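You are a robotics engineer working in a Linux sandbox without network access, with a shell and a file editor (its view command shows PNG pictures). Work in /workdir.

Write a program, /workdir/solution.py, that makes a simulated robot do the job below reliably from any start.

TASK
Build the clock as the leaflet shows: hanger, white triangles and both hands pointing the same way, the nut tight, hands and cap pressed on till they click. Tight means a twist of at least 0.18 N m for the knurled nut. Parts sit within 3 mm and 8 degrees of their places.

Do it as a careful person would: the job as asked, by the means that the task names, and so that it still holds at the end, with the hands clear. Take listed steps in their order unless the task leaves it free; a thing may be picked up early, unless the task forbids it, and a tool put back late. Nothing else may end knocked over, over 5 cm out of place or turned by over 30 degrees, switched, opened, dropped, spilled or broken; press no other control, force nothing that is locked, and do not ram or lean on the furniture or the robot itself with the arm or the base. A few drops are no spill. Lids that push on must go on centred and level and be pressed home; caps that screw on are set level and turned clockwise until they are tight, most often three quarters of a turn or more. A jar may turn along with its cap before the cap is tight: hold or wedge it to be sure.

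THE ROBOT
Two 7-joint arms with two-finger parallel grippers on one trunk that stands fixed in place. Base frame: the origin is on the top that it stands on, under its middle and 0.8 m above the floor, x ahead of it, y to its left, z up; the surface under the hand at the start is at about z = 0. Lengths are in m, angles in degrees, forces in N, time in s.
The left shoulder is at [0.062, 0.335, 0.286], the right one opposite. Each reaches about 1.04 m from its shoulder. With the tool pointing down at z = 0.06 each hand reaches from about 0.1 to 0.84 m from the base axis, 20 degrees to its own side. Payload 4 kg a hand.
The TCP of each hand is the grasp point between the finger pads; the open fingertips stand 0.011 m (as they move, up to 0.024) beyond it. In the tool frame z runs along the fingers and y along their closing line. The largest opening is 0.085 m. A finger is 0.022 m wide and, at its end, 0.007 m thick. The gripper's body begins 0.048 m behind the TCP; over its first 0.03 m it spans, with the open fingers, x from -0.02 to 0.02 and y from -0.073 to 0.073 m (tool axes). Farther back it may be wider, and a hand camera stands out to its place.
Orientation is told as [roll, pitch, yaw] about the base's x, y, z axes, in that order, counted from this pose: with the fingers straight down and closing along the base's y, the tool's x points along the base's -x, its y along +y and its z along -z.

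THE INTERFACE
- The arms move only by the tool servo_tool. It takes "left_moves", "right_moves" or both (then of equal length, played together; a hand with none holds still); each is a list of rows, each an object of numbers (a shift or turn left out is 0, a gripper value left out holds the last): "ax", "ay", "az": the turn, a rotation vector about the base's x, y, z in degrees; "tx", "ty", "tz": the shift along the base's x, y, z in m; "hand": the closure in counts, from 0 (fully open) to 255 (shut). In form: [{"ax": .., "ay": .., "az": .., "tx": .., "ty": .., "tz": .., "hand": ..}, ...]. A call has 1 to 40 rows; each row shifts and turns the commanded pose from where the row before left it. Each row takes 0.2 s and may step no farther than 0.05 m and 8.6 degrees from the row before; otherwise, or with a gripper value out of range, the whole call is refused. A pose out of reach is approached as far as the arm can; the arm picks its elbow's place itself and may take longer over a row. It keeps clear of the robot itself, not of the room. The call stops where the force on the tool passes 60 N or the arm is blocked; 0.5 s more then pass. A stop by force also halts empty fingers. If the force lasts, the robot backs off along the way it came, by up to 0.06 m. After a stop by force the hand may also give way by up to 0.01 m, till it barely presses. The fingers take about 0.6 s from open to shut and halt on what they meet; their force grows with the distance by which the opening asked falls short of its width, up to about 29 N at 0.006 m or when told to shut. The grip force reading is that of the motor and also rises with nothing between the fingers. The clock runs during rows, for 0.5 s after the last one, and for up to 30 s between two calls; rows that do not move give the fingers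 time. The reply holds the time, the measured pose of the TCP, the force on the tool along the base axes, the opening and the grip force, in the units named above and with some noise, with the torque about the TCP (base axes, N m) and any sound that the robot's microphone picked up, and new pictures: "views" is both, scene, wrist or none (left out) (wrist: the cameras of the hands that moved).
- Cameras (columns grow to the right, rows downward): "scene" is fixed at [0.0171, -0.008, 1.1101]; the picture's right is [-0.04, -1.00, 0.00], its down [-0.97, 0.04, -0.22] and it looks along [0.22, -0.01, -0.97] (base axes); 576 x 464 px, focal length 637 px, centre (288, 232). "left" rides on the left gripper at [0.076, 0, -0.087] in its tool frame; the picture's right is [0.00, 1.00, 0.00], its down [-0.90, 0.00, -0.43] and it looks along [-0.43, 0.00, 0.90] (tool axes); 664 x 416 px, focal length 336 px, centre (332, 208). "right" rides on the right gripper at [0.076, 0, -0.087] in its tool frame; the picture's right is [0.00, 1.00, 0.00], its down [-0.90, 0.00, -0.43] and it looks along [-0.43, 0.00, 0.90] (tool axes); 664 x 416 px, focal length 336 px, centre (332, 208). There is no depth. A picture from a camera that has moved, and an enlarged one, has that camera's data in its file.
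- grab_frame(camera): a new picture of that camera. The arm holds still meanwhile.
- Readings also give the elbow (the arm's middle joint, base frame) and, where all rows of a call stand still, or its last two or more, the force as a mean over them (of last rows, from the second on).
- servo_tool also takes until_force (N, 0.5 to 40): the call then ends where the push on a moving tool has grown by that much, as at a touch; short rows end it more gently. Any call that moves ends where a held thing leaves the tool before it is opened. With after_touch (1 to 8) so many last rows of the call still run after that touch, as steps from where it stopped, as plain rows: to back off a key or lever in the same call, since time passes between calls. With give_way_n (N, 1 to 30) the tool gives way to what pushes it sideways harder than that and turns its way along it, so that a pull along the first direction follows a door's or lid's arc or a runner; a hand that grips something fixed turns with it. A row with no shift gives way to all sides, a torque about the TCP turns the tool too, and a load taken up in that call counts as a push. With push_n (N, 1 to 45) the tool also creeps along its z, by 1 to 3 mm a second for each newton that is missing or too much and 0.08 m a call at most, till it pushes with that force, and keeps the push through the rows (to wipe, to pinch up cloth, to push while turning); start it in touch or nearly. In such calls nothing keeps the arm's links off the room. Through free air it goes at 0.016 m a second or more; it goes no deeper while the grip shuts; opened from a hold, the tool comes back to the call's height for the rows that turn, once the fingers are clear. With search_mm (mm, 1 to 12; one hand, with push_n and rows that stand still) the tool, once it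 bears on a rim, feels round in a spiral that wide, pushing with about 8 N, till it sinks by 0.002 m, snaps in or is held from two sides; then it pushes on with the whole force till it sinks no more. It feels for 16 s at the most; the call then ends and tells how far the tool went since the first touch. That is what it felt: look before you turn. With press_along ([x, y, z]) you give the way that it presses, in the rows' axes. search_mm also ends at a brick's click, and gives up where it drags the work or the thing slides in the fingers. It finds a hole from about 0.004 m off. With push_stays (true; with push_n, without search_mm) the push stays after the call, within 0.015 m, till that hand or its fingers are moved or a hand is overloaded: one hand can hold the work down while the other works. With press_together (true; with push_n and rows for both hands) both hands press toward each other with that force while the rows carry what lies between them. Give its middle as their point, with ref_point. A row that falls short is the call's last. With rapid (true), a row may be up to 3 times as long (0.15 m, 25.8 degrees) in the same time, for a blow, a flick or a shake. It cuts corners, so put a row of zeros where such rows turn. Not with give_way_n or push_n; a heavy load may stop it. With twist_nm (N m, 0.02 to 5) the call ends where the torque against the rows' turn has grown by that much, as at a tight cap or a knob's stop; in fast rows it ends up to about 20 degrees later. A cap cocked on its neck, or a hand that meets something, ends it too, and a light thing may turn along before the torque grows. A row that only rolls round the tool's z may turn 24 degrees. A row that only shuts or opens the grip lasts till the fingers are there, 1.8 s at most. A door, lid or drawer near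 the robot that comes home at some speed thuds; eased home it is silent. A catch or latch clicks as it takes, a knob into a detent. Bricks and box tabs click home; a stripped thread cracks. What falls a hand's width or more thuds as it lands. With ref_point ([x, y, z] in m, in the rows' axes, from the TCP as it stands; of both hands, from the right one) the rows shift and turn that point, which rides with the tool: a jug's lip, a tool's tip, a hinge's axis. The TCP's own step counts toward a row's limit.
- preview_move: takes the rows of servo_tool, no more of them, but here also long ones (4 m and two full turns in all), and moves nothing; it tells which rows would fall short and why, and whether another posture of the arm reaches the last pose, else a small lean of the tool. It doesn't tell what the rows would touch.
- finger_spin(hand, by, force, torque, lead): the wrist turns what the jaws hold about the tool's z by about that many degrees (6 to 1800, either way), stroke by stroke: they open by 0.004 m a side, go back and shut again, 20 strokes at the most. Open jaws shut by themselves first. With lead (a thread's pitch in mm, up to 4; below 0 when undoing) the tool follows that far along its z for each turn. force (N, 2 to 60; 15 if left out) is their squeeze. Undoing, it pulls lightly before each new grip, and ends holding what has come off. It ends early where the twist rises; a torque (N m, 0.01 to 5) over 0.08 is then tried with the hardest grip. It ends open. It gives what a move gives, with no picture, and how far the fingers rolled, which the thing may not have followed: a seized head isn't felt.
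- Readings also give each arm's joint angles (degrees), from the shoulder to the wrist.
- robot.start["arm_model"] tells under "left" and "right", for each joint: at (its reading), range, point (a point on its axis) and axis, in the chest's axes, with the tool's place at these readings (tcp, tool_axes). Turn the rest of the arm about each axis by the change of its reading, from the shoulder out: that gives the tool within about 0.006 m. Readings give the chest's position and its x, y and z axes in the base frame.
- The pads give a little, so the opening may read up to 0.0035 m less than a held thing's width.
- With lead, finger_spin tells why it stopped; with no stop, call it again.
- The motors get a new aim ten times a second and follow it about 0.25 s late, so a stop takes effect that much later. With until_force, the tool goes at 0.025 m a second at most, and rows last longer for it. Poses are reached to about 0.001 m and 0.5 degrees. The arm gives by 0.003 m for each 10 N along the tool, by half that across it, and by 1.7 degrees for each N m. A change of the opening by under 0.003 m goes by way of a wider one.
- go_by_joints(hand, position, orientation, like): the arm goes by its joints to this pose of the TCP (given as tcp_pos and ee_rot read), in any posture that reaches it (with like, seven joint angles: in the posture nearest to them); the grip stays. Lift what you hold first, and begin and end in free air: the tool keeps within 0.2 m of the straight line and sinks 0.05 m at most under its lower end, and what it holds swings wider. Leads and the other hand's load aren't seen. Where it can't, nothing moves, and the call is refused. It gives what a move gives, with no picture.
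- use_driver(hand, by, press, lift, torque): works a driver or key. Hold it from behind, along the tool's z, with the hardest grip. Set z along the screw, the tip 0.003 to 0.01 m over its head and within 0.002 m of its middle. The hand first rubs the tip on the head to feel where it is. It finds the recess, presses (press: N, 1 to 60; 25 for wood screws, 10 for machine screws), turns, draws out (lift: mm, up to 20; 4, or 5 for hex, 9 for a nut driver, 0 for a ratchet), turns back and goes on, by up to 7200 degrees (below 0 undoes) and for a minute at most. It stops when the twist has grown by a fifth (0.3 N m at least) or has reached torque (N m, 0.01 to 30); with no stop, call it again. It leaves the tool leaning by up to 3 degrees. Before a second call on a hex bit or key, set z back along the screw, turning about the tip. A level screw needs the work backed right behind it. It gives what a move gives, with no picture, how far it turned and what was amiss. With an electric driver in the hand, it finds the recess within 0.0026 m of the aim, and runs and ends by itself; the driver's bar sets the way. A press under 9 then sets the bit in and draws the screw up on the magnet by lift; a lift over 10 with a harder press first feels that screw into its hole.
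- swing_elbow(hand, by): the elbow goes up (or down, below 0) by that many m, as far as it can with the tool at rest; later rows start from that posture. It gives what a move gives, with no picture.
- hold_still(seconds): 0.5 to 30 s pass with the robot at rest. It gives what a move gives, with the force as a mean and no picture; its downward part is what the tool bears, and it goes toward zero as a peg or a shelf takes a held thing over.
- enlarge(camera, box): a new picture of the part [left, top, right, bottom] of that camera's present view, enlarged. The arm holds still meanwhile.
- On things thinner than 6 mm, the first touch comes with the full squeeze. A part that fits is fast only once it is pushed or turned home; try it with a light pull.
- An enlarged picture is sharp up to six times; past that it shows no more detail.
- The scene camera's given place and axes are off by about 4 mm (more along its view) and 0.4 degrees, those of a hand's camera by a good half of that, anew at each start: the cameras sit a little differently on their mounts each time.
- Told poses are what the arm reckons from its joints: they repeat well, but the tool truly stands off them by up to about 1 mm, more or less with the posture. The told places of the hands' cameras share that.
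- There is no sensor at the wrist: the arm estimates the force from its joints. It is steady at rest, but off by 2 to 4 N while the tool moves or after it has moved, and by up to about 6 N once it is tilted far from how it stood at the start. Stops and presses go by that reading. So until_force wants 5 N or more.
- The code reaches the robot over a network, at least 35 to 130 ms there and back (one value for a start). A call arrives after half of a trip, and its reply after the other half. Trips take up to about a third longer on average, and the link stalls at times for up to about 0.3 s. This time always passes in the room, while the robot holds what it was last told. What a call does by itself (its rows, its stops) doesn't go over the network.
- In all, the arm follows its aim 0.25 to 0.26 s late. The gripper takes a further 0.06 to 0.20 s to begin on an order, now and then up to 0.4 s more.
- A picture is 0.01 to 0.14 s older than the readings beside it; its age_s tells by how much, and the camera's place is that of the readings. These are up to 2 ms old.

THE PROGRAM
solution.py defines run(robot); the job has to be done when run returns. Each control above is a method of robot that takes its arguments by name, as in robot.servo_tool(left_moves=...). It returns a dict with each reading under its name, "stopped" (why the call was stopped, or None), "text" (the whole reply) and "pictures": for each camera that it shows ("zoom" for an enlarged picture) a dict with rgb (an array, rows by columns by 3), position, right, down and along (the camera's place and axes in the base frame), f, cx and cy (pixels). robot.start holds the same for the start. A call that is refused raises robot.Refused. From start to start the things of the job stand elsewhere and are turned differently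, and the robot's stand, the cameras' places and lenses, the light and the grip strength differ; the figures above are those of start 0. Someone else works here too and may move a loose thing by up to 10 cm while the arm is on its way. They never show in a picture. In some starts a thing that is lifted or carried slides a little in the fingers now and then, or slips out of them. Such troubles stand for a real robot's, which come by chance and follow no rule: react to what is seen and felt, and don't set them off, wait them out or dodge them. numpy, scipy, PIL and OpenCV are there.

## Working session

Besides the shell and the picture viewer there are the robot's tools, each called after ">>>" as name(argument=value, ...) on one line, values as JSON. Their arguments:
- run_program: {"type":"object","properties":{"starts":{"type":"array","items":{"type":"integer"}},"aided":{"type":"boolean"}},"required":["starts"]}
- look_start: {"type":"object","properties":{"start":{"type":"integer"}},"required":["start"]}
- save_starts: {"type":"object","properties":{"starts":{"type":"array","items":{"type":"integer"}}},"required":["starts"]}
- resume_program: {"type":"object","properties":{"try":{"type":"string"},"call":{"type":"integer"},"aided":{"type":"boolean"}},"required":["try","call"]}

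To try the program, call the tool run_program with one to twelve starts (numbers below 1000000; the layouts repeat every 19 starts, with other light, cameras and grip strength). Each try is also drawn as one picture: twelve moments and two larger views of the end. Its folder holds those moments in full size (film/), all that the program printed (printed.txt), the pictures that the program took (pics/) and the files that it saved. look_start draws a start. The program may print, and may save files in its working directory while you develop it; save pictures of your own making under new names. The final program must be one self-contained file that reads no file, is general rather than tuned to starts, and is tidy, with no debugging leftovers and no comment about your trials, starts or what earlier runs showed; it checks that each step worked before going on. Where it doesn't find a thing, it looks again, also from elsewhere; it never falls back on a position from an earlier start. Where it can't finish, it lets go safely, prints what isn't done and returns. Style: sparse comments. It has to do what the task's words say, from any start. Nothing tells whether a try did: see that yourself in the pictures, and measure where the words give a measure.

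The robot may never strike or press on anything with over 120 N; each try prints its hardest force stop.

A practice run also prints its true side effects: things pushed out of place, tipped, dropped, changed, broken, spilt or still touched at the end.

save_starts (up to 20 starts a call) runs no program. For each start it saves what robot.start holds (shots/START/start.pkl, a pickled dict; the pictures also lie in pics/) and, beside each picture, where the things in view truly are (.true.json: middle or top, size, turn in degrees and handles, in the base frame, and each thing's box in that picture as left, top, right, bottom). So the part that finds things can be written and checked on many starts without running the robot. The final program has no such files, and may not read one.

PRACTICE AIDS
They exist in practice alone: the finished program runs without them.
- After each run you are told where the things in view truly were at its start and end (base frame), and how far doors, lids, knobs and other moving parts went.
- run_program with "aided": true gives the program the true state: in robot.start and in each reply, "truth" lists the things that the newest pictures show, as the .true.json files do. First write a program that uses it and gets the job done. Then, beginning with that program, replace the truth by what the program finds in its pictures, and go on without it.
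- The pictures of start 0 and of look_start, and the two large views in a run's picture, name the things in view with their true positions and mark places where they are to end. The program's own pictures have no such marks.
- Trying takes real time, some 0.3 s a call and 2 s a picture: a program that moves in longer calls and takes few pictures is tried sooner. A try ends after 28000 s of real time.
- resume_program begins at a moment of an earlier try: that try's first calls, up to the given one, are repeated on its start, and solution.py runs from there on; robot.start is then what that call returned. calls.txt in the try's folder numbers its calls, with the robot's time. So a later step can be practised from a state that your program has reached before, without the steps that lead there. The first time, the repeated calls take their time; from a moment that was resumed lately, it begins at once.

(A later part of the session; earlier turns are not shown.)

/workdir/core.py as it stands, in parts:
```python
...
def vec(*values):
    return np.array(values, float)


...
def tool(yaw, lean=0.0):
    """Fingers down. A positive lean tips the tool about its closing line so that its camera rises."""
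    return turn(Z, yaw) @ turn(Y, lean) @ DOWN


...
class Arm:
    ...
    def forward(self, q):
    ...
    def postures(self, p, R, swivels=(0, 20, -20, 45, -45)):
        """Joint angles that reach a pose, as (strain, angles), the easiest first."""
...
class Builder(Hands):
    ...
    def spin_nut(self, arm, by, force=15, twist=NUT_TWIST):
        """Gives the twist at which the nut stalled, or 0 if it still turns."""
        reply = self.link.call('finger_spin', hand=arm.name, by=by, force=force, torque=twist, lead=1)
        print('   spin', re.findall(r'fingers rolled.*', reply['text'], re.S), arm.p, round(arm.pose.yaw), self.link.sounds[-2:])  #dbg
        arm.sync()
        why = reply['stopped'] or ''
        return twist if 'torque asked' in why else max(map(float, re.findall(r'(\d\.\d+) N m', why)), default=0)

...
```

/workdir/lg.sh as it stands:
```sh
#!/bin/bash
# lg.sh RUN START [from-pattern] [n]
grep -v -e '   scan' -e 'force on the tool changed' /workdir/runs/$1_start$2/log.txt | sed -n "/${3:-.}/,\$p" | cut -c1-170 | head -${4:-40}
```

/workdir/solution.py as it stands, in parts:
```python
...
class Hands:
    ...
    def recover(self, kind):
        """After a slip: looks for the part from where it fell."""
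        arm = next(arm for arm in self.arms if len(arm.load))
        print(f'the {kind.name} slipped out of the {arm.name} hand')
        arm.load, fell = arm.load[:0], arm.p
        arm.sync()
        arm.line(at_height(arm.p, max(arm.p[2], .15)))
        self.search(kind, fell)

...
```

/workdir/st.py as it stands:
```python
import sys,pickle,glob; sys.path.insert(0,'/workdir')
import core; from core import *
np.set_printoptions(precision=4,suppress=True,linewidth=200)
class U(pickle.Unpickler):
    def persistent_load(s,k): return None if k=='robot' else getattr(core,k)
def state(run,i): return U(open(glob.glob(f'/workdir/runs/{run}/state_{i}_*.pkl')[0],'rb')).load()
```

View /workdir/v/m.png

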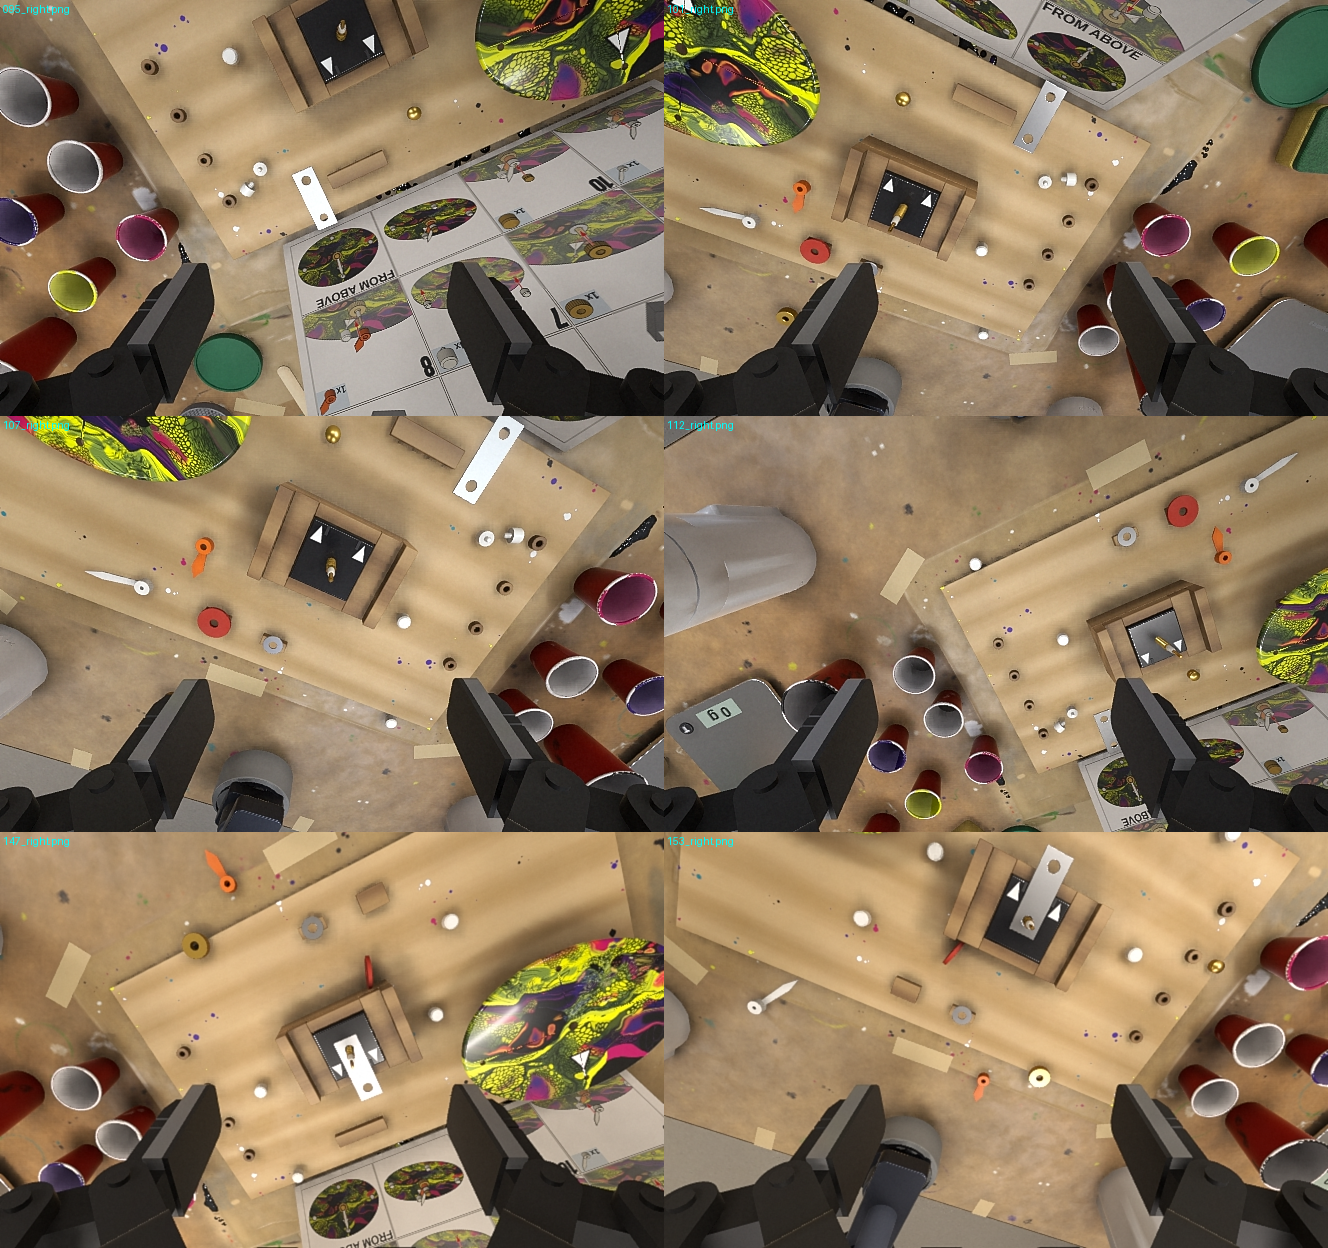

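```bash
cd /workdir; for d in runs/03[0-3]_start*; do echo "$d $(grep DONE $d/log.txt | tail -1) | slips: $(grep slipped $d/log.txt | sed 's/slipped out of the//; s/the //; s/hand$//' | tr '\n' ';') $(stat -c %y $d/log.txt | cut -c12-19) $(stat -c %y $d/solution.py | cut -c12-19)"; done; grep DONE runs/033_start116/log.txt | tr '\n' ';'
```

```text
runs/030_start114 DONE face 241.8 400 cpu 14 | slips:  01:00:03 00:52:47
runs/030_start115 DONE hanger 127.0 229 cpu 8 | slips:  00:55:52 00:51:42
runs/030_start116 DONE face 252.3 436 cpu 17 | slips:  00:59:33 00:51:42
runs/030_start117 DONE hanger 134.5 231 cpu 10 | slips:  00:57:13 00:52:48
runs/030_start118 DONE hanger 121.5 202 cpu 7 | slips:  00:55:23 00:51:43
runs/030_start120 DONE hanger 128.1 213 cpu 8 | slips:  00:57:00 00:52:46
runs/030_start121 DONE rubber washer 155.7 266 cpu 8 | slips:  00:57:34 00:52:12
runs/030_start122 DONE hanger 131.0 232 cpu 9 | slips:  00:56:24 00:52:13
runs/030_start123 DONE hanger 131.5 229 cpu 13 | slips:  00:55:58 00:51:42
runs/030_start125 DONE rubber washer 194.5 332 cpu 14 | slips:  00:59:31 00:52:11
runs/030_start127 DONE rubber washer 169.1 264 cpu 9 | slips:  00:57:43 00:52:47
runs/030_start128 DONE face 349.3 575 cpu 31 | slips:  01:02:18 00:52:12
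runs/031_start114 DONE stud 2 640.6 1336 cpu 39 | slips:  01:35:12 01:09:28
runs/031_start115 DONE cap 994.5 1793 cpu 91 | slips:  01:44:29 01:10:00
runs/031_start116 DONE stud 3 853.8 1967 cpu 80 | slips:  01:44:16 01:10:34
runs/031_start117 DONE last check 1668.3 3644 cpu 85 | slips:  02:10:46 01:10:01
runs/031_start118 DONE knurled nut 676.2 1275 cpu 256 | slips:  01:30:45 01:09:28
runs/031_start120 DONE finding the parts 89.1 140 cpu 8 | slips:  01:17:55 01:10:00
runs/031_start121 DONE last check 988.3 1801 cpu 73 | slips: hour hand  right ; 01:40:36 01:10:34
runs/031_start122 DONE last check 1153.8 2433 cpu 92 | slips:  01:50:03 01:09:28
runs/031_start123 DONE face 470.7 842 cpu 141 | slips:  01:31:58 01:10:35
runs/031_start125 DONE steel washer 419.3 717 cpu 53 | slips:  01:28:00 01:10:35
runs/031_start127 DONE finding the parts 85.0 127 cpu 6 | slips:  01:19:01 01:09:28
runs/031_start128 DONE last check 1207.9 2202 cpu 95 | slips: minute hand  right ; 01:46:43 01:10:00
runs/032_start6  | slips:   02:19:31
runs/033_start114 DONE stud 3 790.1 1478 cpu 60 | slips:  02:56:27 02:31:48
runs/033_start116 DONE last check 1551.1 2829 cpu 150 | slips:  03:18:03 02:30:54
runs/033_start117 DONE steel washer 323.9 557 cpu 35 | slips:  02:41:59 02:32:40
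runs/033_start118 DONE hour hand 1598.8 2822 cpu 322 | slips:  03:17:59 02:30:56
runs/033_start120 DONE hanger 131.3 210 cpu 10 | slips: rubber washer  right ; 02:42:29 02:32:40
runs/033_start123 DONE stud 3 1000.0 1953 cpu 195 | slips:  03:04:29 02:31:53
runs/033_start127 DONE stud 2 1317.8 2323 cpu 92 | slips:  03:11:27 02:32:43
runs/033_start128 DONE clearing round the movement 396.5 705 cpu 71 | slips:  02:43:37 02:31:51
runs/033_start129 DONE face 277.8 485 cpu 21 | slips:  02:41:16 02:30:48
runs/033_start130 DONE minute hand 857.0 1606 cpu 44 | slips:  02:59:33 02:32:41
runs/033_start131 DONE finding the parts 88.7 145 cpu 7 | slips: hanger  right ; 02:40:46 02:30:54
runs/033_start132 DONE tightening the nut 895.3 1720 cpu 186 | slips: knurled nut  left ; 03:00:31 02:31:49
DONE finding the parts 98.6 193 cpu 24;DONE hanger 138.8 266 cpu 26;DONE rubber washer 176.8 340 cpu 28;DONE clearing round the movement 210.8 417 cpu 38;DONE face 277.2 528 cpu 39;DONE steel washer 322.3 618 cpu 48;DONE knurled nut 385.7 744 cpu 50;DONE tightening the nut 642.5 1599 cpu 51;DONE stud 1 674.9 1644 cpu 53;DONE stud 2 741.8 1744 cpu 73;DONE stud 3 776.8 1790 cpu 77;DONE stud 4 816.1 1855 cpu 85;DONE hour hand 871.5 1934 cpu 94;DONE minute hand 914.6 2000 cpu 98;DONE cap 969.9 2081 cpu 100;DONE last check 1551.1 2829 cpu 150;grep: runs/032_start6/log.txt: No such file or directory
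grep: runs/032_start6/log.txt: No such file or directory
stat: cannot statx 'runs/032_start6/log.txt': No such file or directory
```

```bash
cd /workdir; ./lg.sh 033 116 'DONE stud 3' 150 | cut -c1-125 | grep -v '^   hand\|^   alone' | head -90
```

```text
DONE stud 3 776.8 1790 cpu 77
  grasp stud left cost 2.2 direct True slant 9 yaw 50 open 0.027 p [ 0.1382 -0.2663  0.0401]
   spot stud [ 0.1359 -0.2698  0.009 ] s0.89 t0
  grasp stud left cost 2.2 direct True slant 9 yaw 50 open 0.027 p [ 0.1419 -0.2627  0.0392]
   spot stud [ 0.1359 -0.2699  0.009 ] s0.80 t0
   gripped gap 0.0141 force 14.0 at [0.0002 0.0001 0.0001]
   hole left [0.79 2.33 0.  ] s0.75 [-0.11 -0.24  0.  ] s0.58
   stir from [-0.47  0.09] to -4.3 F [-0.3 -0.9 -1.4] gap 0.0141
   insert (0, 0) short 2.5 rise 0.0 off [-0.27 -0.11] F [-0.3 -0.9 -1.4] gap 0.0141 []
  seated stud off [-0.5 -0.   0. ] yaw -0.0 tilt 0.0 [0.83 0.24 0.24 0.16 0.18]
DONE stud 4 816.1 1855 cpu 85
  grasp hour hand left cost 4.7 direct True slant 38 yaw -172 open 0.028 p [ 0.109  -0.1032  0.0268]
   spot hour hand [ 0.1238 -0.1     0.005 ] s0.71 t40
  grasp hour hand left cost 5.8 direct True slant 41 yaw 177 open 0.028 p [ 0.1109 -0.1023  0.0293]
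   spot hour hand [ 0.1237 -0.0995  0.0049] s0.82 t38
   gripped gap 0.0152 force 15.4 at [-0.0002 -0.      0.0005]
   shaft [-0.71  0.15  0.  ] yaw -0.15 s0.69
   stir from [0.11 0.  ] to -4.6 F [ 0.  -1.8 -1.9] gap 0.0152
   pointing off by -1.4
   insert (0, 0) short 1.0 rise 0.0 off [ 0.41 -0.8 ] F [ 0.3 -1.3 -1.3] gap 0.0147 ['snap']
   press 0.0015 at 1.0 F [1.1 0.6 3.1] ['snap']
  seated hour hand off [-0.2  0.3  0.1] yaw -2.8 tilt 0.1 [0.78 0.65 0.29 0.29 0.25]
DONE hour hand 871.5 1934 cpu 94
  grasp minute hand left cost 1.0 direct True slant 0 yaw 41 open 0.028 p [0.1856 0.0997 0.0356]
   spot minute hand [0.1854 0.1    0.009 ] s0.95 t0
  grasp minute hand left cost 0.6 direct True slant 0 yaw 41 open 0.028 p [0.1854 0.1    0.0359]
   spot minute hand [0.1854 0.0998 0.009 ] s0.96 t0
   gripped gap 0.0147 force 15.7 at [ 0.0005 -0.0001  0.0002]
   shaft [-0.35  0.06 -0.  ] yaw -0.15 s0.67
   stir from [0.11 0.  ] to -4.2 F [-0.3  0.7 -1.6] gap 0.0147
   pointing off by 0.2
   insert (0, 0) short 0.3 rise 0.0 off [ 0.21 -0.4 ] F [ 0.6  1.7 -0.2] gap 0.0147 ['snap']
   press 0.0015 at 0.3 F [-0.6  2.9  4.5] ['snap']
  seated minute hand off [ 0.1 -0.6  0. ] yaw -0.1 tilt 0.0 [0.83 0.64 0.46 0.29 0.23]
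DONE minute hand 914.6 2000 cpu 98
  grasp cap left cost 0.5 direct True slant 0 yaw 30 open 0.026 p [0.2479 0.1119 0.0343]
   spot cap [0.2478 0.1124 0.009 ] s0.90 t0
  grasp cap left cost 0.4 direct True slant 0 yaw 30 open 0.026 p [0.2478 0.1124 0.0344]
   spot cap [0.2476 0.1118 0.009 ] s0.89 t0
   gripped gap 0.0128 force 15.6 at [ 0.0004  0.0004 -0.0001]
   shaft [ 0.44 -0.58  0.  ] yaw -0.15 s0.63
   stir from [-0.03 -0.08] to -4.1 F [-0.6  1.2  0.7] gap 0.0128
   insert (0, 0) short 0.1 rise 0.0 off [ 0.37 -0.68] F [-0.1  2.3  4.9] gap 0.0128 []
   press 0.0015 at -0.5 F [-0.2  1.4  5.8] []
   press 0.003 at -1.2 F [-0.3  2.3  7.5] []
   press 0.0045 at -1.4 F [-2.3  2.  11.2] []
  seated cap off [ 0.4 -1.   0. ] yaw 0.0 tilt 0.0 [0.93 0.48 0.25 0.12 0.17]
   home 0.001 at 1.2 F [-0.6  1.9  5.9] []
   home 0.003 at 0.4 F [-1.2  1.7  7.7] ['snap']
   home 0.005 at 0.4 F [-1.6  2.2 11.9] ['snap']
   home 0.007 at 0.3 F [-1.8  3.6 15.5] ['snap']
  seated cap off [ 0.8 -0.5  0. ] yaw 0.0 tilt 0.0 [0.95 0.53 0.28 0.05 0.16]
DONE cap 969.9 2081 cpu 100
  face [ 0.2851 -0.0621  0.0587] yaw 1.07 s0.82
  seated stud off [-0.2  0.1  0. ] yaw 0.0 tilt 0.0 [0.81 0.68 0.54 0.32 0.16]
  seated stud off [-1.1  0.2 -0. ] yaw 0.0 tilt 0.0 [0.16 0.19 0.18 0.18 0.09]
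  seated stud off [0.2 0.3 0. ] yaw -0.0 tilt 0.0 [0.9  0.25 0.26 0.16 0.08]
  seated stud off [0.  0.6 0. ] yaw 0.0 tilt 0.0 [0.92 0.72 0.28 0.26 0.13]
  seated stud off [-0.4 -0.7 -0. ] yaw -0.0 tilt 0.0 [0.14 0.11 0.1  0.2  0.22]
  seated stud off [ 0.6 -0.5 20. ] yaw 0.0 tilt 0.0 [0.18 0.12 0.11 0.15 0.26]
   short 23 right hand would fall short: row 20, 21, 22 (row 20: joint 6 at its end (1 is at the shoulder); short by 0.019 m 
   short 21 right hand would fall short: row 1, 2, 3 (row 1: joint 6 at its end (1 is at the shoulder); short by 0.037 m and 
   short 18 left hand would fall short: row 13, 14, 15, 16, 17 (row 13: joint 6 at its end (1 is at the shoulder); short by 0
   short 21 left hand would fall short: row 1, 2, 3 (row 1: joint 6 at its end (1 is at the shoulder); short by 0.037 m and 0
  grasp stud right cost 6.8 direct False slant 15 yaw -2 open 0.027 p [ 0.308  -0.1525  0.0928]
   spot stud [ 0.2924 -0.1518  0.0725] s0.70 t91
  grasp stud right cost 7.6 direct False slant 16 yaw -3 open 0.027 p [ 0.302  -0.1534  0.0922]
   spot stud [ 0.2926 -0.1516  0.0728] s0.84 t90
   gripped gap 0.0136 force 13.4 at [0.0002 0.     0.    ]
  set down stud [ 0.3804 -0.1738  0.0174] tilt 90 short 0.0012
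  grasp stud right cost 6.0 direct False slant 15 yaw -60 open 0.027 p [ 0.3881 -0.1873  0.0364]
   spot stud [ 0.3795 -0.1745  0.0163] s0.88 t90
  grasp stud right cost 6.3 direct False slant 15 yaw -60 open 0.027 p [ 0.387  -0.1882  0.0362]
   spot stud [ 0.3794 -0.1744  0.016 ] s0.87 t90
   gripped gap 0.0141 force 14.4 at [-0.0001  0.0003 -0.0001]
   short 17 right hand would fall short: row 16, 17 (row 16: the arm would meet the other arm; short by 0.034 m and 8.0 degre
  set down stud [0.2042 0.08   0.008 ] tilt 8 short -0.0008
  grasp stud right cost 0.6 direct True slant 8 yaw -30 open 0.027 p [0.2077 0.078  0.0391]
   short 12 right hand would fall short: row 4, 5 (row 4: the arm would meet the other arm; short by 0.016 m and 11.0 degrees
   spot stud [0.2102 0.0685 0.0108] s0.43 t29
  shun
   short 15 left hand would fall short: row 11, 12, 13, 14 (row 11: joint 6 at its end (1 is at the shoulder); short by 0.026
   short 21 left hand would fall short: row 1, 2, 3 (row 1: joint 6 at its end (1 is at the shoulder); short by 0.037 m and 0
   short 15 right hand would fall short: row 11, 12, 13, 14 (row 11: joint 6 at its end (1 is at the shoulder); short by 0.02
   short 21 right hand would fall short: row 1, 2, 3 (row 1: joint 6 at its end (1 is at the shoulder); short by 0.037 m and 
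  grasp stud left cost 7.1 direct False slant 15 yaw -41 open 0.027 p [0.2178 0.0655 0.0361]
   spot stud [0.2075 0.0766 0.0169] s0.82 t91
  grasp stud left cost 6.8 direct False slant 16 yaw -42 open 0.027 p [0.2164 0.0673 0.0365]
   spot stud [0.2074 0.0767 0.0167] s0.88 t91
   gripped gap 0.0136 force 14.5 at [0.0001 0.0005 0.0001]
```

```bash
cd /workdir; f() { grep -v -e '   scan' -e 'force on the tool changed' -e '^   hand' -e '^   alone' -e '^   short' -e '^  File' runs/033_start$1/log.txt | sed -n "/$2/,\$p" | cut -c1-112 | head -$3; }; grep DONE runs/033_start118/log.txt | cut -c6- | tr '\n' ';'; echo; grep '  part' runs/033_start118/log.txt; f 118 'DONE tightening' 100 | awk 'NR<=100' | uniq | head -75
```

```text
finding the parts 83.4 143 cpu 6;hanger 124.9 216 cpu 8;rubber washer 161.2 283 cpu 10;clearing round the movement 506.3 976 cpu 271;face 575.1 1072 cpu 272;steel washer 622.9 1156 cpu 282;knurled nut 686.5 1289 cpu 284;tightening the nut 1251.3 2361 cpu 286;stud 1 1285.7 2408 cpu 289;stud 2 1321.3 2462 cpu 291;stud 3 1392.8 2559 cpu 299;stud 4 1442.0 2617 cpu 302;hour hand 1598.8 2822 cpu 322;
  part hanger [ 0.4029 -0.0677  0.017 ] 0 1.0
  part rubber washer [0.1666 0.0698 0.017 ] 0 1.0
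  part steel washer [0.1667 0.0048 0.017 ] 0 1.0
  part minute hand [0.1337 0.2448 0.009 ] 0 0.88
  part hour hand [0.142  0.3341 0.    ] 0 0.8
  part knurled nut [ 0.0674 -0.1135  0.    ] 0 0.77
  part stud [ 0.2514 -0.1344  0.009 ] 0 0.93
  part stud [0.2918 0.0913 0.009 ] 0 0.91
  part stud [ 0.3451 -0.119   0.009 ] 0 0.84
  part stud [ 0.0674 -0.0575  0.0031] 47 0.91
  part cap [ 0.1625 -0.0515  0.009 ] 0 0.86
DONE tightening the nut 1251.3 2361 cpu 286
  grasp stud left cost 0.5 direct True slant 0 yaw -50 open 0.027 p [ 0.3451 -0.119   0.0404]
   spot stud [ 0.346  -0.1202  0.009 ] s0.91 t0
  grasp stud left cost 0.2 direct True slant 0 yaw -50 open 0.027 p [ 0.346  -0.1202  0.0404]
   spot stud [ 0.3458 -0.12    0.009 ] s0.86 t0
   gripped gap 0.0141 force 20.2 at [ 0.0001 -0.0004 -0.0001]
   hole left [ 0.19 -0.1  -0.  ] s0.84 [0.08 0.01 0.  ] s0.60
   stir from [ 0.15 -0.63] to -4.3 F [ 0.  -2.8 -0.1] gap 0.0141
   insert (0, 0) short 2.1 rise 0.0 off [ 0.05 -0.73] F [ 0.  -2.8 -0.1] gap 0.0141 []
  seated stud off [-0.1 -0.4  0. ] yaw -0.0 tilt 0.0 [0.9  0.35 0.28 0.18 0.25]
DONE stud 1 1285.7 2408 cpu 289
  grasp stud left cost 0.7 direct True slant 0 yaw -120 open 0.027 p [ 0.2514 -0.1344  0.0404]
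   spot stud [ 0.2514 -0.1352  0.009 ] s0.96 t0
  grasp stud left cost 0.6 direct True slant 0 yaw -120 open 0.027 p [ 0.2514 -0.1352  0.0404]
   spot stud [ 0.2517 -0.1352  0.009 ] s0.95 t0
   gripped gap 0.0141 force 20.6 at [ 0.0002 -0.     -0.0002]
   hole left [ 0.16 -0.14  0.  ] s0.81 [-0.04  0.13  0.  ] s0.56
   stir from [-0.17 -0.43] to -4.5 F [-2. -1.  0.] gap 0.0141
   insert (0, 0) short 1.9 rise 0.0 off [ 0.33 -0.53] F [-2. -1.  0.] gap 0.0141 []
  seated stud off [ 0.3 -0.5  0. ] yaw 0.0 tilt 0.0 [0.89 0.2  0.25 0.13 0.2 ]
DONE stud 2 1321.3 2462 cpu 291
  grasp stud left cost 10.0 direct False slant 45 yaw -100 open 0.027 p [0.2948 0.0978 0.0387]
   spot stud [0.293  0.0914 0.009 ] s0.87 t0
  grasp stud left cost 9.8 direct False slant 45 yaw -100 open 0.027 p [0.2943 0.0986 0.0387]
   spot stud [0.293  0.0915 0.009 ] s0.92 t0
   gripped gap 0.0141 force 20.6 at [0.0004 0.     0.0005]
  set down stud [0.2854 0.2693 0.0108] tilt 0 short 0.0018
  grasp stud left cost 2.0 direct True slant 47 yaw -172 open 0.027 p [ 0.0875 -0.0524  0.0268]
   spot stud [ 0.0674 -0.0585  0.0009] s0.95 t47
  grasp stud left cost 2.3 direct True slant 47 yaw -172 open 0.027 p [ 0.0856 -0.0534  0.0267]
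   spot stud [ 0.0682 -0.0584  0.0007] s0.93 t47
   gripped gap 0.0136 force 20.6 at [-0.0003  0.0004 -0.0004]
   hole left [ 0.21 -0.24  0.  ] s0.83 [-0.11 -0.05 -0.  ] s0.63
   stir from [-0.51 -0.26] to -4.4 F [-2.4 -2.7  0.6] gap 0.0136
   insert (0, 0) short 2.0 rise 0.0 off [ 0.49 -0.26] F [-2.4 -2.7  0.6] gap 0.0136 []
  seated stud off [ 0.4 -0.6 -0. ] yaw -0.0 tilt 0.0 [0.95 0.28 0.22 0.17 0.1 ]
DONE stud 3 1392.8 2559 cpu 299
  grasp stud right cost 1.1 direct True slant 0 yaw -80 open 0.027 p [0.2853 0.2693 0.0422]
   spot stud [0.286  0.2688 0.009 ] s0.87 t0
  grasp stud right cost 0.3 direct True slant 0 yaw -80 open 0.027 p [0.286  0.2688 0.0404]
   spot stud [0.2862 0.2692 0.009 ] s0.87 t0
   gripped gap 0.0141 force 20.7 at [-0.0003  0.0008 -0.0001]
   hole right [-0.02 -1.01 -0.  ] s0.80 [-0.34  0.12  0.  ] s0.76
   stir from [ 0.42 -0.05] to -3.5 F [ 0.9 -0.6  1.1] gap 0.0141
   insert (0, 0) short 2.9 rise 0.0 off [-0.18 -0.45] F [ 0.9 -0.6  1.1] gap 0.0141 []
  seated stud off [0.4 0.2 0. ] yaw 0.0 tilt 0.0 [0.83 0.29 0.3  0.17 0.14]
DONE stud 4 1442.0 2617 cpu 302
  grasp hour hand left cost 11.4 direct False slant 60 yaw 171 open 0.028 p [0.1547 0.332  0.0223]
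   stop servo_tool stopped in row 33 (left hand): the arm was blocked (forearm on something outside); the comman
   follow []
   spot hour hand [ 0.1439  0.3341 -0.    ] s0.75 t0
  grasp hour hand left cost 9.6 direct False slant 60 yaw 171 open 0.028 p [0.1567 0.3321 0.0222]
   spot hour hand [ 0.144   0.3339 -0.    ] s0.69 t0
   gripped gap 0.0141 force 19.7 at [ 0.0002  0.0002 -0.0003]
  set down hour hand [0.224  0.2495 0.0089] tilt 1 short -0.0002
  grasp hour hand right cost 1.7 direct True slant 1 yaw 167 open 0.028 p [0.2244 0.2491 0.0358]
   spot hour hand [0.225  0.2492 0.009 ] s0.85 t0
  grasp hour hand right cost 0.5 direct True slant 0 yaw 168 open 0.028 p [0.225  0.2492 0.0359]
   spot hour hand [0.2176 0.2688 0.0148] s0.00 t64
  grasp hour hand right cost 0.5 direct True slant 0 yaw 168 open 0.028 p [0.225  0.2492 0.0359]
   spot hour hand [0.2302 0.2545 0.0149] s0.00 t111
  shun
  grasp hour hand right cost 1.2 direct True slant 0 yaw 154 open 0.028 p [0.2598 0.187  0.0359]
   spot hour hand [0.2605 0.187  0.009 ] s0.83 t0
  grasp hour hand right cost 0.4 direct True slant 0 yaw 154 open 0.028 p [0.2605 0.187  0.0359]
   spot hour hand [0.261  0.1871 0.009 ] s0.73 t0
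   gripped gap 0.0147 force 22.5 at [ 0.0005  0.0003 -0.0002]
   shaft [-0.33  0.42  0.  ] yaw 0.43 s0.71
   stir from [-0.    0.57] to -4.6 F [0.2 0.9 1.3] gap 0.0147
   pointing off by -0.0
   insert (0, 0) short 0.3 rise 0.0 off [-0.2   0.57] F [ 0.2 -0.8  2.1] gap 0.0147 ['snap']
   press 0.0015 at 0.2 F [-0.4 -1.4  6.1] ['snap']
  seated hour hand off [ 0.2 -0.2  0. ] yaw 0.3 tilt 0.0 [0.64 0.47 0.28 0.22 0.19]
DONE hour hand 1598.8 2822 cpu 322
```

```bash
cd /workdir; f() { grep -v -e '   scan' -e 'force on the tool changed' -e '^   hand' -e '^   alone' -e '^   short' -e '^  File' -e '^   stop finger' runs/033_start$1/log.txt | sed -n "/$2/,\$p" | cut -c1-${4:-112} | head -$3; };  f 118 'DONE steel' 40 175| sed '/DONE tight/q' | sed 's/fingers rolled//; s/stopped: //; s/the twist at the wrist//'; echo; f 127 'DONE tight' 80 | uniq
```

```text
DONE steel washer 622.9 1156 cpu 282
  grasp knurled nut left cost 0.3 direct True slant 0 yaw -70 open 0.038 p [ 0.0674 -0.1135  0.025 ]
   spot knurled nut [ 0.0676 -0.1128  0.    ] s0.88 t0
  grasp knurled nut left cost 0.2 direct True slant 0 yaw -70 open 0.038 p [ 0.0676 -0.1128  0.025 ]
   spot knurled nut [ 0.0678 -0.1131  0.    ] s0.86 t0
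   gripped gap 0.0255 force 27.3 at [ 0.0007 -0.0002 -0.0003]
   shaft [-0.45 -0.13  0.  ] yaw 0.34 s0.82
   stir from [-0.45 -0.22] to -3.5 F [-0.8  1.6  4. ] gap 0.0255
   insert (0, 0) short -0.2 rise 0.0 off [-0.35  0.38] F [0.2 1.  6. ] gap 0.0255 []
   spin [': 360.0\nstrokes: 3'] [ 0.2848 -0.0101  0.0975] -85 []
  seated knurled nut off [-0.   0.2 -1.5] yaw 0.0 tilt 0.1 [0.69 0.27 0.27 0.15 0.22 0.73 0.64]
DONE knurled nut 686.5 1289 cpu 284
  face [ 0.2845 -0.0109  0.0588] yaw 0.68 s0.91
  holder right 18
   nut [ 0.2847 -0.0101  0.0725] s0.74
   spin [': 765.0\nstrokes: 6'] [ 0.2844 -0.0095  0.0949] -71 []
   spin [': 920.0\nstrokes: 6'] [ 0.2853 -0.0091  0.0963] 89 []
   spin [': 119.0\nstrokes: 3\nthe grip shut on nothing'] [ 0.2842 -0.0094  0.1002] -161 []
   spin [': 830.0\nstrokes: 6'] [ 0.285  -0.01    0.1014] 89 []
   spin [': 641.0\nstrokes: 7\nit turns too hard, or the strokes slip, at about 0.11 N m'] [ 0.2853 -0.0099  0.1019] 147 []
   spin [': 960.0\nstrokes: 6'] [ 0.2849 -0.0098  0.1033] 88 []
   spin [': 900.0\nstrokes: 6'] [ 0.2842 -0.0094  0.1038] 88 []
   nut [ 0.2844 -0.0097  0.0661] s0.76
  face [ 0.2845 -0.0094  0.0586] yaw 0.24 s0.92
   nut [ 0.2848 -0.01    0.0659] s0.72
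   spin [': 154.0\nstrokes: 3\n rose to the torque asked for'] [ 0.2853 -0.0098  0.0906] -5 []
   spin [': 2.0\nstrokes: 2\n rose to the torque asked for'] [ 0.2853 -0.0097  0.0904] -6 []
   nut [ 0.285  -0.0096  0.066 ] s0.75
  face [ 0.2855 -0.0093  0.0586] yaw 0.78 s0.92
the nut is tight at about 0.3 N m
DONE tightening the nut 1251.3 2361 cpu 286

DONE tightening the nut 1041.4 1960 cpu 61
  grasp stud left cost 0.5 direct True slant 0 yaw -130 open 0.027 p [ 0.403  -0.1278  0.0404]
   spot stud [ 0.405  -0.1274  0.009 ] s0.97 t0
  grasp stud left cost 0.5 direct True slant 0 yaw -130 open 0.027 p [ 0.405  -0.1274  0.0404]
   spot stud [ 0.405  -0.1277  0.009 ] s0.96 t0
   gripped gap 0.014 force 39.5 at [ 0.0001  0.0004 -0.0001]
   hole left [ 0.35 -0.1  -0.  ] s0.78 [0.18 0.06 0.  ] s0.55
   stir from [ 0.32 -0.07] to -4.4 F [-1.4 -1.  -1.4] gap 0.014
   insert (0, 0) short 1.6 rise 0.0 off [-0.48 -1.07] F [-1.4 -1.  -1.4] gap 0.014 []
  seated stud off [ 0.6 -0.2  0.1] yaw 0.0 tilt 0.0 [0.92 0.23 0.25 0.16 0.16]
DONE stud 1 1077.1 2002 cpu 63
  grasp stud left cost 1.6 direct True slant 0 yaw -110 open 0.027 p [ 0.2641 -0.1335  0.0404]
   spot stud [ 0.2716 -0.1237  0.014 ] s0.00 t69
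  shun
  grasp stud left cost 6.4 direct False slant 45 yaw -180 open 0.027 p [0.0918 0.0111 0.0258]
   spot stud [ 0.0818  0.0113 -0.    ] s0.94 t0
  grasp stud left cost 6.2 direct False slant 45 yaw -180 open 0.027 p [0.093  0.0113 0.0258]
   spot stud [ 0.082   0.0108 -0.    ] s0.95 t0
   gripped gap 0.014 force 40.1 at [ 0.      0.0008 -0.0004]
  set down stud [ 0.1664 -0.1696  0.0112] tilt 7 short 0.0020
  grasp stud left cost 0.7 direct True slant 7 yaw -180 open 0.027 p [ 0.1627 -0.1694  0.0423]
   spot stud [ 0.1655 -0.1696  0.009 ] s0.96 t0
  grasp stud left cost 1.1 direct True slant 0 yaw -130 open 0.027 p [ 0.1655 -0.1696  0.0404]
   spot stud [ 0.1658 -0.1695  0.009 ] s0.95 t0
  grasp stud left cost 0.5 direct True slant 0 yaw -130 open 0.027 p [ 0.1658 -0.1695  0.0404]
   spot stud [ 0.1662 -0.1697  0.009 ] s0.93 t0
   gripped gap 0.014 force 24.1 at [-0.0002  0.0001 -0.0004]
   hole left [ 1.08 -1.02  0.  ] s0.82 [ 0.08 -0.22 -0.  ] s0.58
   stir from [-0.82 -0.57] to -4.9 F [0.1 0.5 0. ] gap 0.014
   insert (0, 0) short 1.1 rise 0.0 off [-0.42 -0.57] F [0.1 0.5 0. ] gap 0.014 []
  seated stud off [-0.2 -0.6  0.1] yaw -0.0 tilt 0.0 [0.91 0.24 0.26 0.14 0.13]
DONE stud 2 1317.8 2323 cpu 92
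```

```bash
cd /workdir; for s in 114 116 123 127 130 132; do echo == $s; grep -e '   spin' -e '   nut ' runs/033_start$s/log.txt | sed 's/fingers rolled//; s/stopped: //; s/the twist at the wrist//; s/\\nstrokes//' | cut -c1-150; done; grep -n finger_spin runs/033_start118/calls.txt | head -3 | cut -c1-400
```

```text
== 114
   spin [': 360.0: 3'] [ 0.335  -0.1109  0.0985] -86 []
   nut [ 0.3348 -0.1098  0.0721] s0.75
   spin [': 1030.0: 6'] [ 0.335  -0.1091  0.0954] 150 []
   spin [': 770.0: 5'] [ 0.3337 -0.1097  0.0944] 100 []
   spin [': 159.0: 3\n rose to the torque asked for'] [ 0.3356 -0.1091  0.094 ] 161 []
   spin [': 1.0: 2\n rose to the torque asked for'] [ 0.336  -0.1092  0.0939] 161 []
   nut [ 0.3356 -0.1097  0.0647] s0.73
== 116
   spin [': 360.0: 3'] [ 0.2854 -0.0606  0.097 ] -81 []
   nut [ 0.2828 -0.0616  0.0689] s0.69
   spin [': 920.0: 6'] [ 0.2847 -0.0613  0.0922] -179 []
   spin [': 900.0: 6'] [ 0.285  -0.0614  0.0902] -180 []
   spin [': 491.0: 5\n rose to the torque asked for'] [ 0.2845 -0.0608  0.0907] -76 []
   spin [': 2.0: 2\n rose to the torque asked for'] [ 0.2844 -0.061   0.0904] -80 []
   nut [ 0.2834 -0.0627  0.0654] s0.74
== 123
   spin [': 360.0: 3'] [ 0.285  -0.1105  0.0969] -89 []
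   nut [ 0.2859 -0.1108  0.0723] s0.73
   spin [': 930.0: 6'] [ 0.2845 -0.1101  0.0955] 170 []
   spin [': 900.0: 6'] [ 0.2843 -0.1105  0.0931] 170 []
   spin [': 159.0: 3\n rose to the torque asked for'] [ 0.2848 -0.1103  0.0933] -125 []
   spin [': 2.0: 2\n rose to the torque asked for'] [ 0.2847 -0.1101  0.0937] -126 []
   nut [ 0.2848 -0.1109  0.0649] s0.66
== 127
   spin [': 360.0: 3'] [ 0.285  -0.0104  0.097 ] -89 []
   nut [ 0.2849 -0.0107  0.0716] s0.74
   spin [': 705.0: 8'] [ 0.2866 -0.0091  0.0966] -68 []
   spin [': 751.0: 6'] [ 0.2858 -0.0089  0.0963] 77 []
   spin [': 357.0: 4\nthe grip shut on nothing'] [ 0.2855 -0.0101  0.1008] -101 []
   spin [': 890.0: 6'] [ 0.2866 -0.0088  0.1021] 89 []
   spin [': 900.0: 6'] [ 0.2872 -0.009   0.1038] 89 []
   spin [': 518.0: 6'] [ 0.2869 -0.009   0.1056] 112 []
   spin [': 920.0: 6'] [ 0.2867 -0.0085  0.1072] 92 []
   nut [ 0.2865 -0.0091  0.0659] s0.73
   nut [ 0.2864 -0.0096  0.066 ] s0.77
   spin [': 129.0: 3\n rose to the torque asked for'] [ 0.2865 -0.0091  0.0905] 7 []
   spin [': 2.0: 2\n rose to the torque asked for'] [ 0.2861 -0.0093  0.0902] 5 []
   nut [ 0.2867 -0.0092  0.0661] s0.74
== 130
   spin [': 360.0: 3'] [0.3347 0.0397 0.0982] -156 []
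   nut [0.3335 0.0392 0.0713] s0.75
   spin [': 900.0: 6'] [0.3344 0.0389 0.0951] -160 []
   spin [': 900.0: 6'] [0.3352 0.039  0.0939] -160 []
   spin [': 158.0: 3\n rose to the torque asked for'] [0.3347 0.0391 0.0941] -94 []
   spin [': 1.0: 2\n rose to the torque asked for'] [0.3347 0.039  0.0939] -95 []
   nut [0.3337 0.039  0.0651] s0.73
== 132
   spin [': 360.0: 3'] [ 0.3345 -0.1102  0.0955] -81 []
   nut [ 0.3345 -0.1115  0.0719] s0.79
   spin [': 1030.0: 6'] [ 0.3351 -0.1099  0.0938] 150 []
   spin [': 770.0: 5'] [ 0.3347 -0.1091  0.0917] 100 []
   spin [': 416.0: 7\n rose to the torque asked for'] [ 0.3357 -0.1096  0.092 ] -117 []
   spin [': 2.0: 2\n rose to the torque asked for'] [ 0.3358 -0.1095  0.0918] -118 []
   nut [ 0.336  -0.1096  0.0655] s0.75
332:332 680.8 s finger_spin
355:355 790.7 s finger_spin
356:356 852.2 s finger_spin
```

```bash
cd /workdir; ls runs/033_start116/film; python - <<'E'
from st import *
b=state('033_start129',5)
for a in b.arms:
    print(a.name,a.lengths,a.shoulder,a.range.T, a.q, a.p)
a=b.arms[0]
for p in [(.19,.55,.34),(.25,.7,.32),(.3,.66,.32),(.15,.72,.32)]:
  for yaw in (150,90,30):
    for s,q in a.postures(vec(*p),tool(yaw))[:1]: print(p,yaw,round(s,2),q.round(0),a.forward(q)[2][[3,5]].round(2).tolist())
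E
ls runs/033_start116/dbg | grep -v pkl | tr '\n' ' '
```

```text
00_0s.png
01_42s.png
02_79s.png
03_119s.png
04_177s.png
05_250s.png
06_401s.png
07_729s.png
08_953s.png
09_1126s.png
10_1325s.png
11_1551s.png
left [0.4208 0.3143 0.3095] [0.0601 0.3299 0.2856] [[-175. -126. -175.    2. -175. -117. -175.]
 [ 175.  126.  175.  145.  175.  117.  175.]] [ 34.8   8.3   0.1 110.6   0.2  61.4 -34.6] [0.3348 0.1397 0.2404]
right [0.4208 0.3143 0.3095] [ 0.0601 -0.3301  0.2856] [[-175. -126. -175.    2. -175. -117. -175.]
 [ 175.  126.  175.  145.  175.  117.  175.]] [  -8.3  -11.9   41.1  108.2    8.1   81.  -162.5] [ 0.1904 -0.5499  0.3399]
(0.19, 0.55, 0.34) 150 0.0 [-59.  -7.  -0. 107.   0.  80.  89.] [[0.03, 0.29, 0.7], [0.19, 0.55, 0.65]]
(0.19, 0.55, 0.34) 90 0.0 [-59.  -7.  -0. 107.   0.  80. 149.] [[0.03, 0.29, 0.7], [0.19, 0.55, 0.65]]
(0.19, 0.55, 0.34) 30 0.0 [ -59.   -7.   -0.  107.    0.   80. -151.] [[0.03, 0.29, 0.7], [0.19, 0.55, 0.65]]
(0.25, 0.7, 0.32) 150 0.0 [-63.  15.   0.  87.   0.  78.  93.] [[0.1, 0.43, 0.69], [0.25, 0.7, 0.63]]
(0.25, 0.7, 0.32) 90 0.0 [-63.  15.   0.  87.   0.  78. 153.] [[0.1, 0.43, 0.69], [0.25, 0.7, 0.63]]
(0.25, 0.7, 0.32) 30 0.0 [ -63.   15.    0.   87.    0.   78. -147.] [[0.1, 0.43, 0.69], [0.25, 0.7, 0.63]]
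(0.3, 0.66, 0.32) 150 0.0 [-54.  14.   0.  88.   0.  78.  84.] [[0.11, 0.41, 0.69], [0.3, 0.66, 0.63]]
(0.3, 0.66, 0.32) 90 0.0 [-54.  14.   0.  88.   0.  78. 144.] [[0.11, 0.41, 0.69], [0.3, 0.66, 0.63]]
(0.3, 0.66, 0.32) 30 0.05 [ -54.   14.    0.   88.    0.   78. -156.] [[0.11, 0.41, 0.69], [0.3, 0.66, 0.63]]
(0.15, 0.72, 0.32) 150 0.0 [-77.  13.   0.  89.   0.  78. 107.] [[0.08, 0.42, 0.7], [0.15, 0.72, 0.63]]
(0.15, 0.72, 0.32) 90 0.5 [-117.   19.  -55.   89.   15.   80.  151.] [[-0.01, 0.44, 0.69], [0.15, 0.71, 0.63]]
(0.15, 0.72, 0.32) 30 0.0 [ -77.   13.    0.   89.   -0.   78. -133.] [[0.08, 0.42, 0.7], [0.15, 0.72, 0.63]]
001_spot.jpg 002_spot.jpg 003_hand.jpg 004_hand.jpg 005_shaft.jpg 006_hand.jpg 007_seated.jpg 008_spot.jpg 009_spot.jpg 010_hand.jpg 011_hand.jpg 012_shaft.jpg 013_hand.jpg 014_seated.jpg 015_spot.jpg 016_spot.jpg 017_hand.jpg 018_hand.jpg 019_hand.jpg 020_face.jpg 021_hole.jpg 022_hole.jpg 023_hole.jpg 024_hole.jpg 025_face.jpg 026_spot.jpg 027_spot.jpg 028_hand.jpg 029_hand.jpg 030_shaft.jpg 031_hand.jpg 032_seated.jpg 033_spot.jpg 034_spot.jpg 035_hand.jpg 036_hand.jpg 037_shaft.jpg 038_hand.jpg 039_seated.jpg 040_face.jpg 041_nut.jpg 042_nut.jpg 043_face.jpg 044_spot.jpg 045_spot.jpg 046_hand.jpg 047_hand.jpg 048_hole.jpg 049_hand.jpg 050_seated.jpg 051_spot.jpg 052_spot.jpg 053_hand.jpg 054_hand.jpg 055_hole.jpg 056_hand.jpg 057_seated.jpg 058_spot.jpg 059_spot.jpg 060_hand.jpg 061_hand.jpg 062_hole.jpg 063_hand.jpg 064_seated.jpg 065_spot.jpg 066_spot.jpg 067_hand.jpg 068_hand.jpg 069_hole.jpg 070_hand.jpg 071_seated.jpg 072_spot.jpg 073_spot.jpg 074_hand.jpg 075_hand.jpg 076_shaft.jpg 077_hand.jpg 078_hand.jpg 079_seated.jpg 080_spot.jpg 081_spot.jpg 082_hand.jpg 083_hand.jpg 084_shaft.jpg 085_hand.jpg 086_hand.jpg 087_seated.jpg 088_spot.jpg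 089_spot.jpg 090_hand.jpg 091_hand.jpg 092_shaft.jpg 093_hand.jpg 094_seated.jpg 095_seated.jpg 096_face.jpg 097_seated.jpg 098_seated.jpg 099_seated.jpg 100_seated.jpg 101_seated.jpg 102_seated.jpg 103_spot.jpg 104_spot.jpg 105_hand.jpg 106_hand.jpg 107_hand.jpg 108_spot.jpg 109_spot.jpg 110_hand.jpg 111_hand.jpg 112_hand.jpg 113_spot.jpg 114_spot.jpg 115_spot.jpg 116_hand.jpg 117_hand.jpg 118_hand.jpg 119_spot.jpg 120_spot.jpg 121_hand.jpg 122_hand.jpg 123_hole.jpg 124_hand.jpg 125_seated.jpg 126_face.jpg 127_seated.jpg 128_seated.jpg 129_seated.jpg 130_seated.jpg 
```

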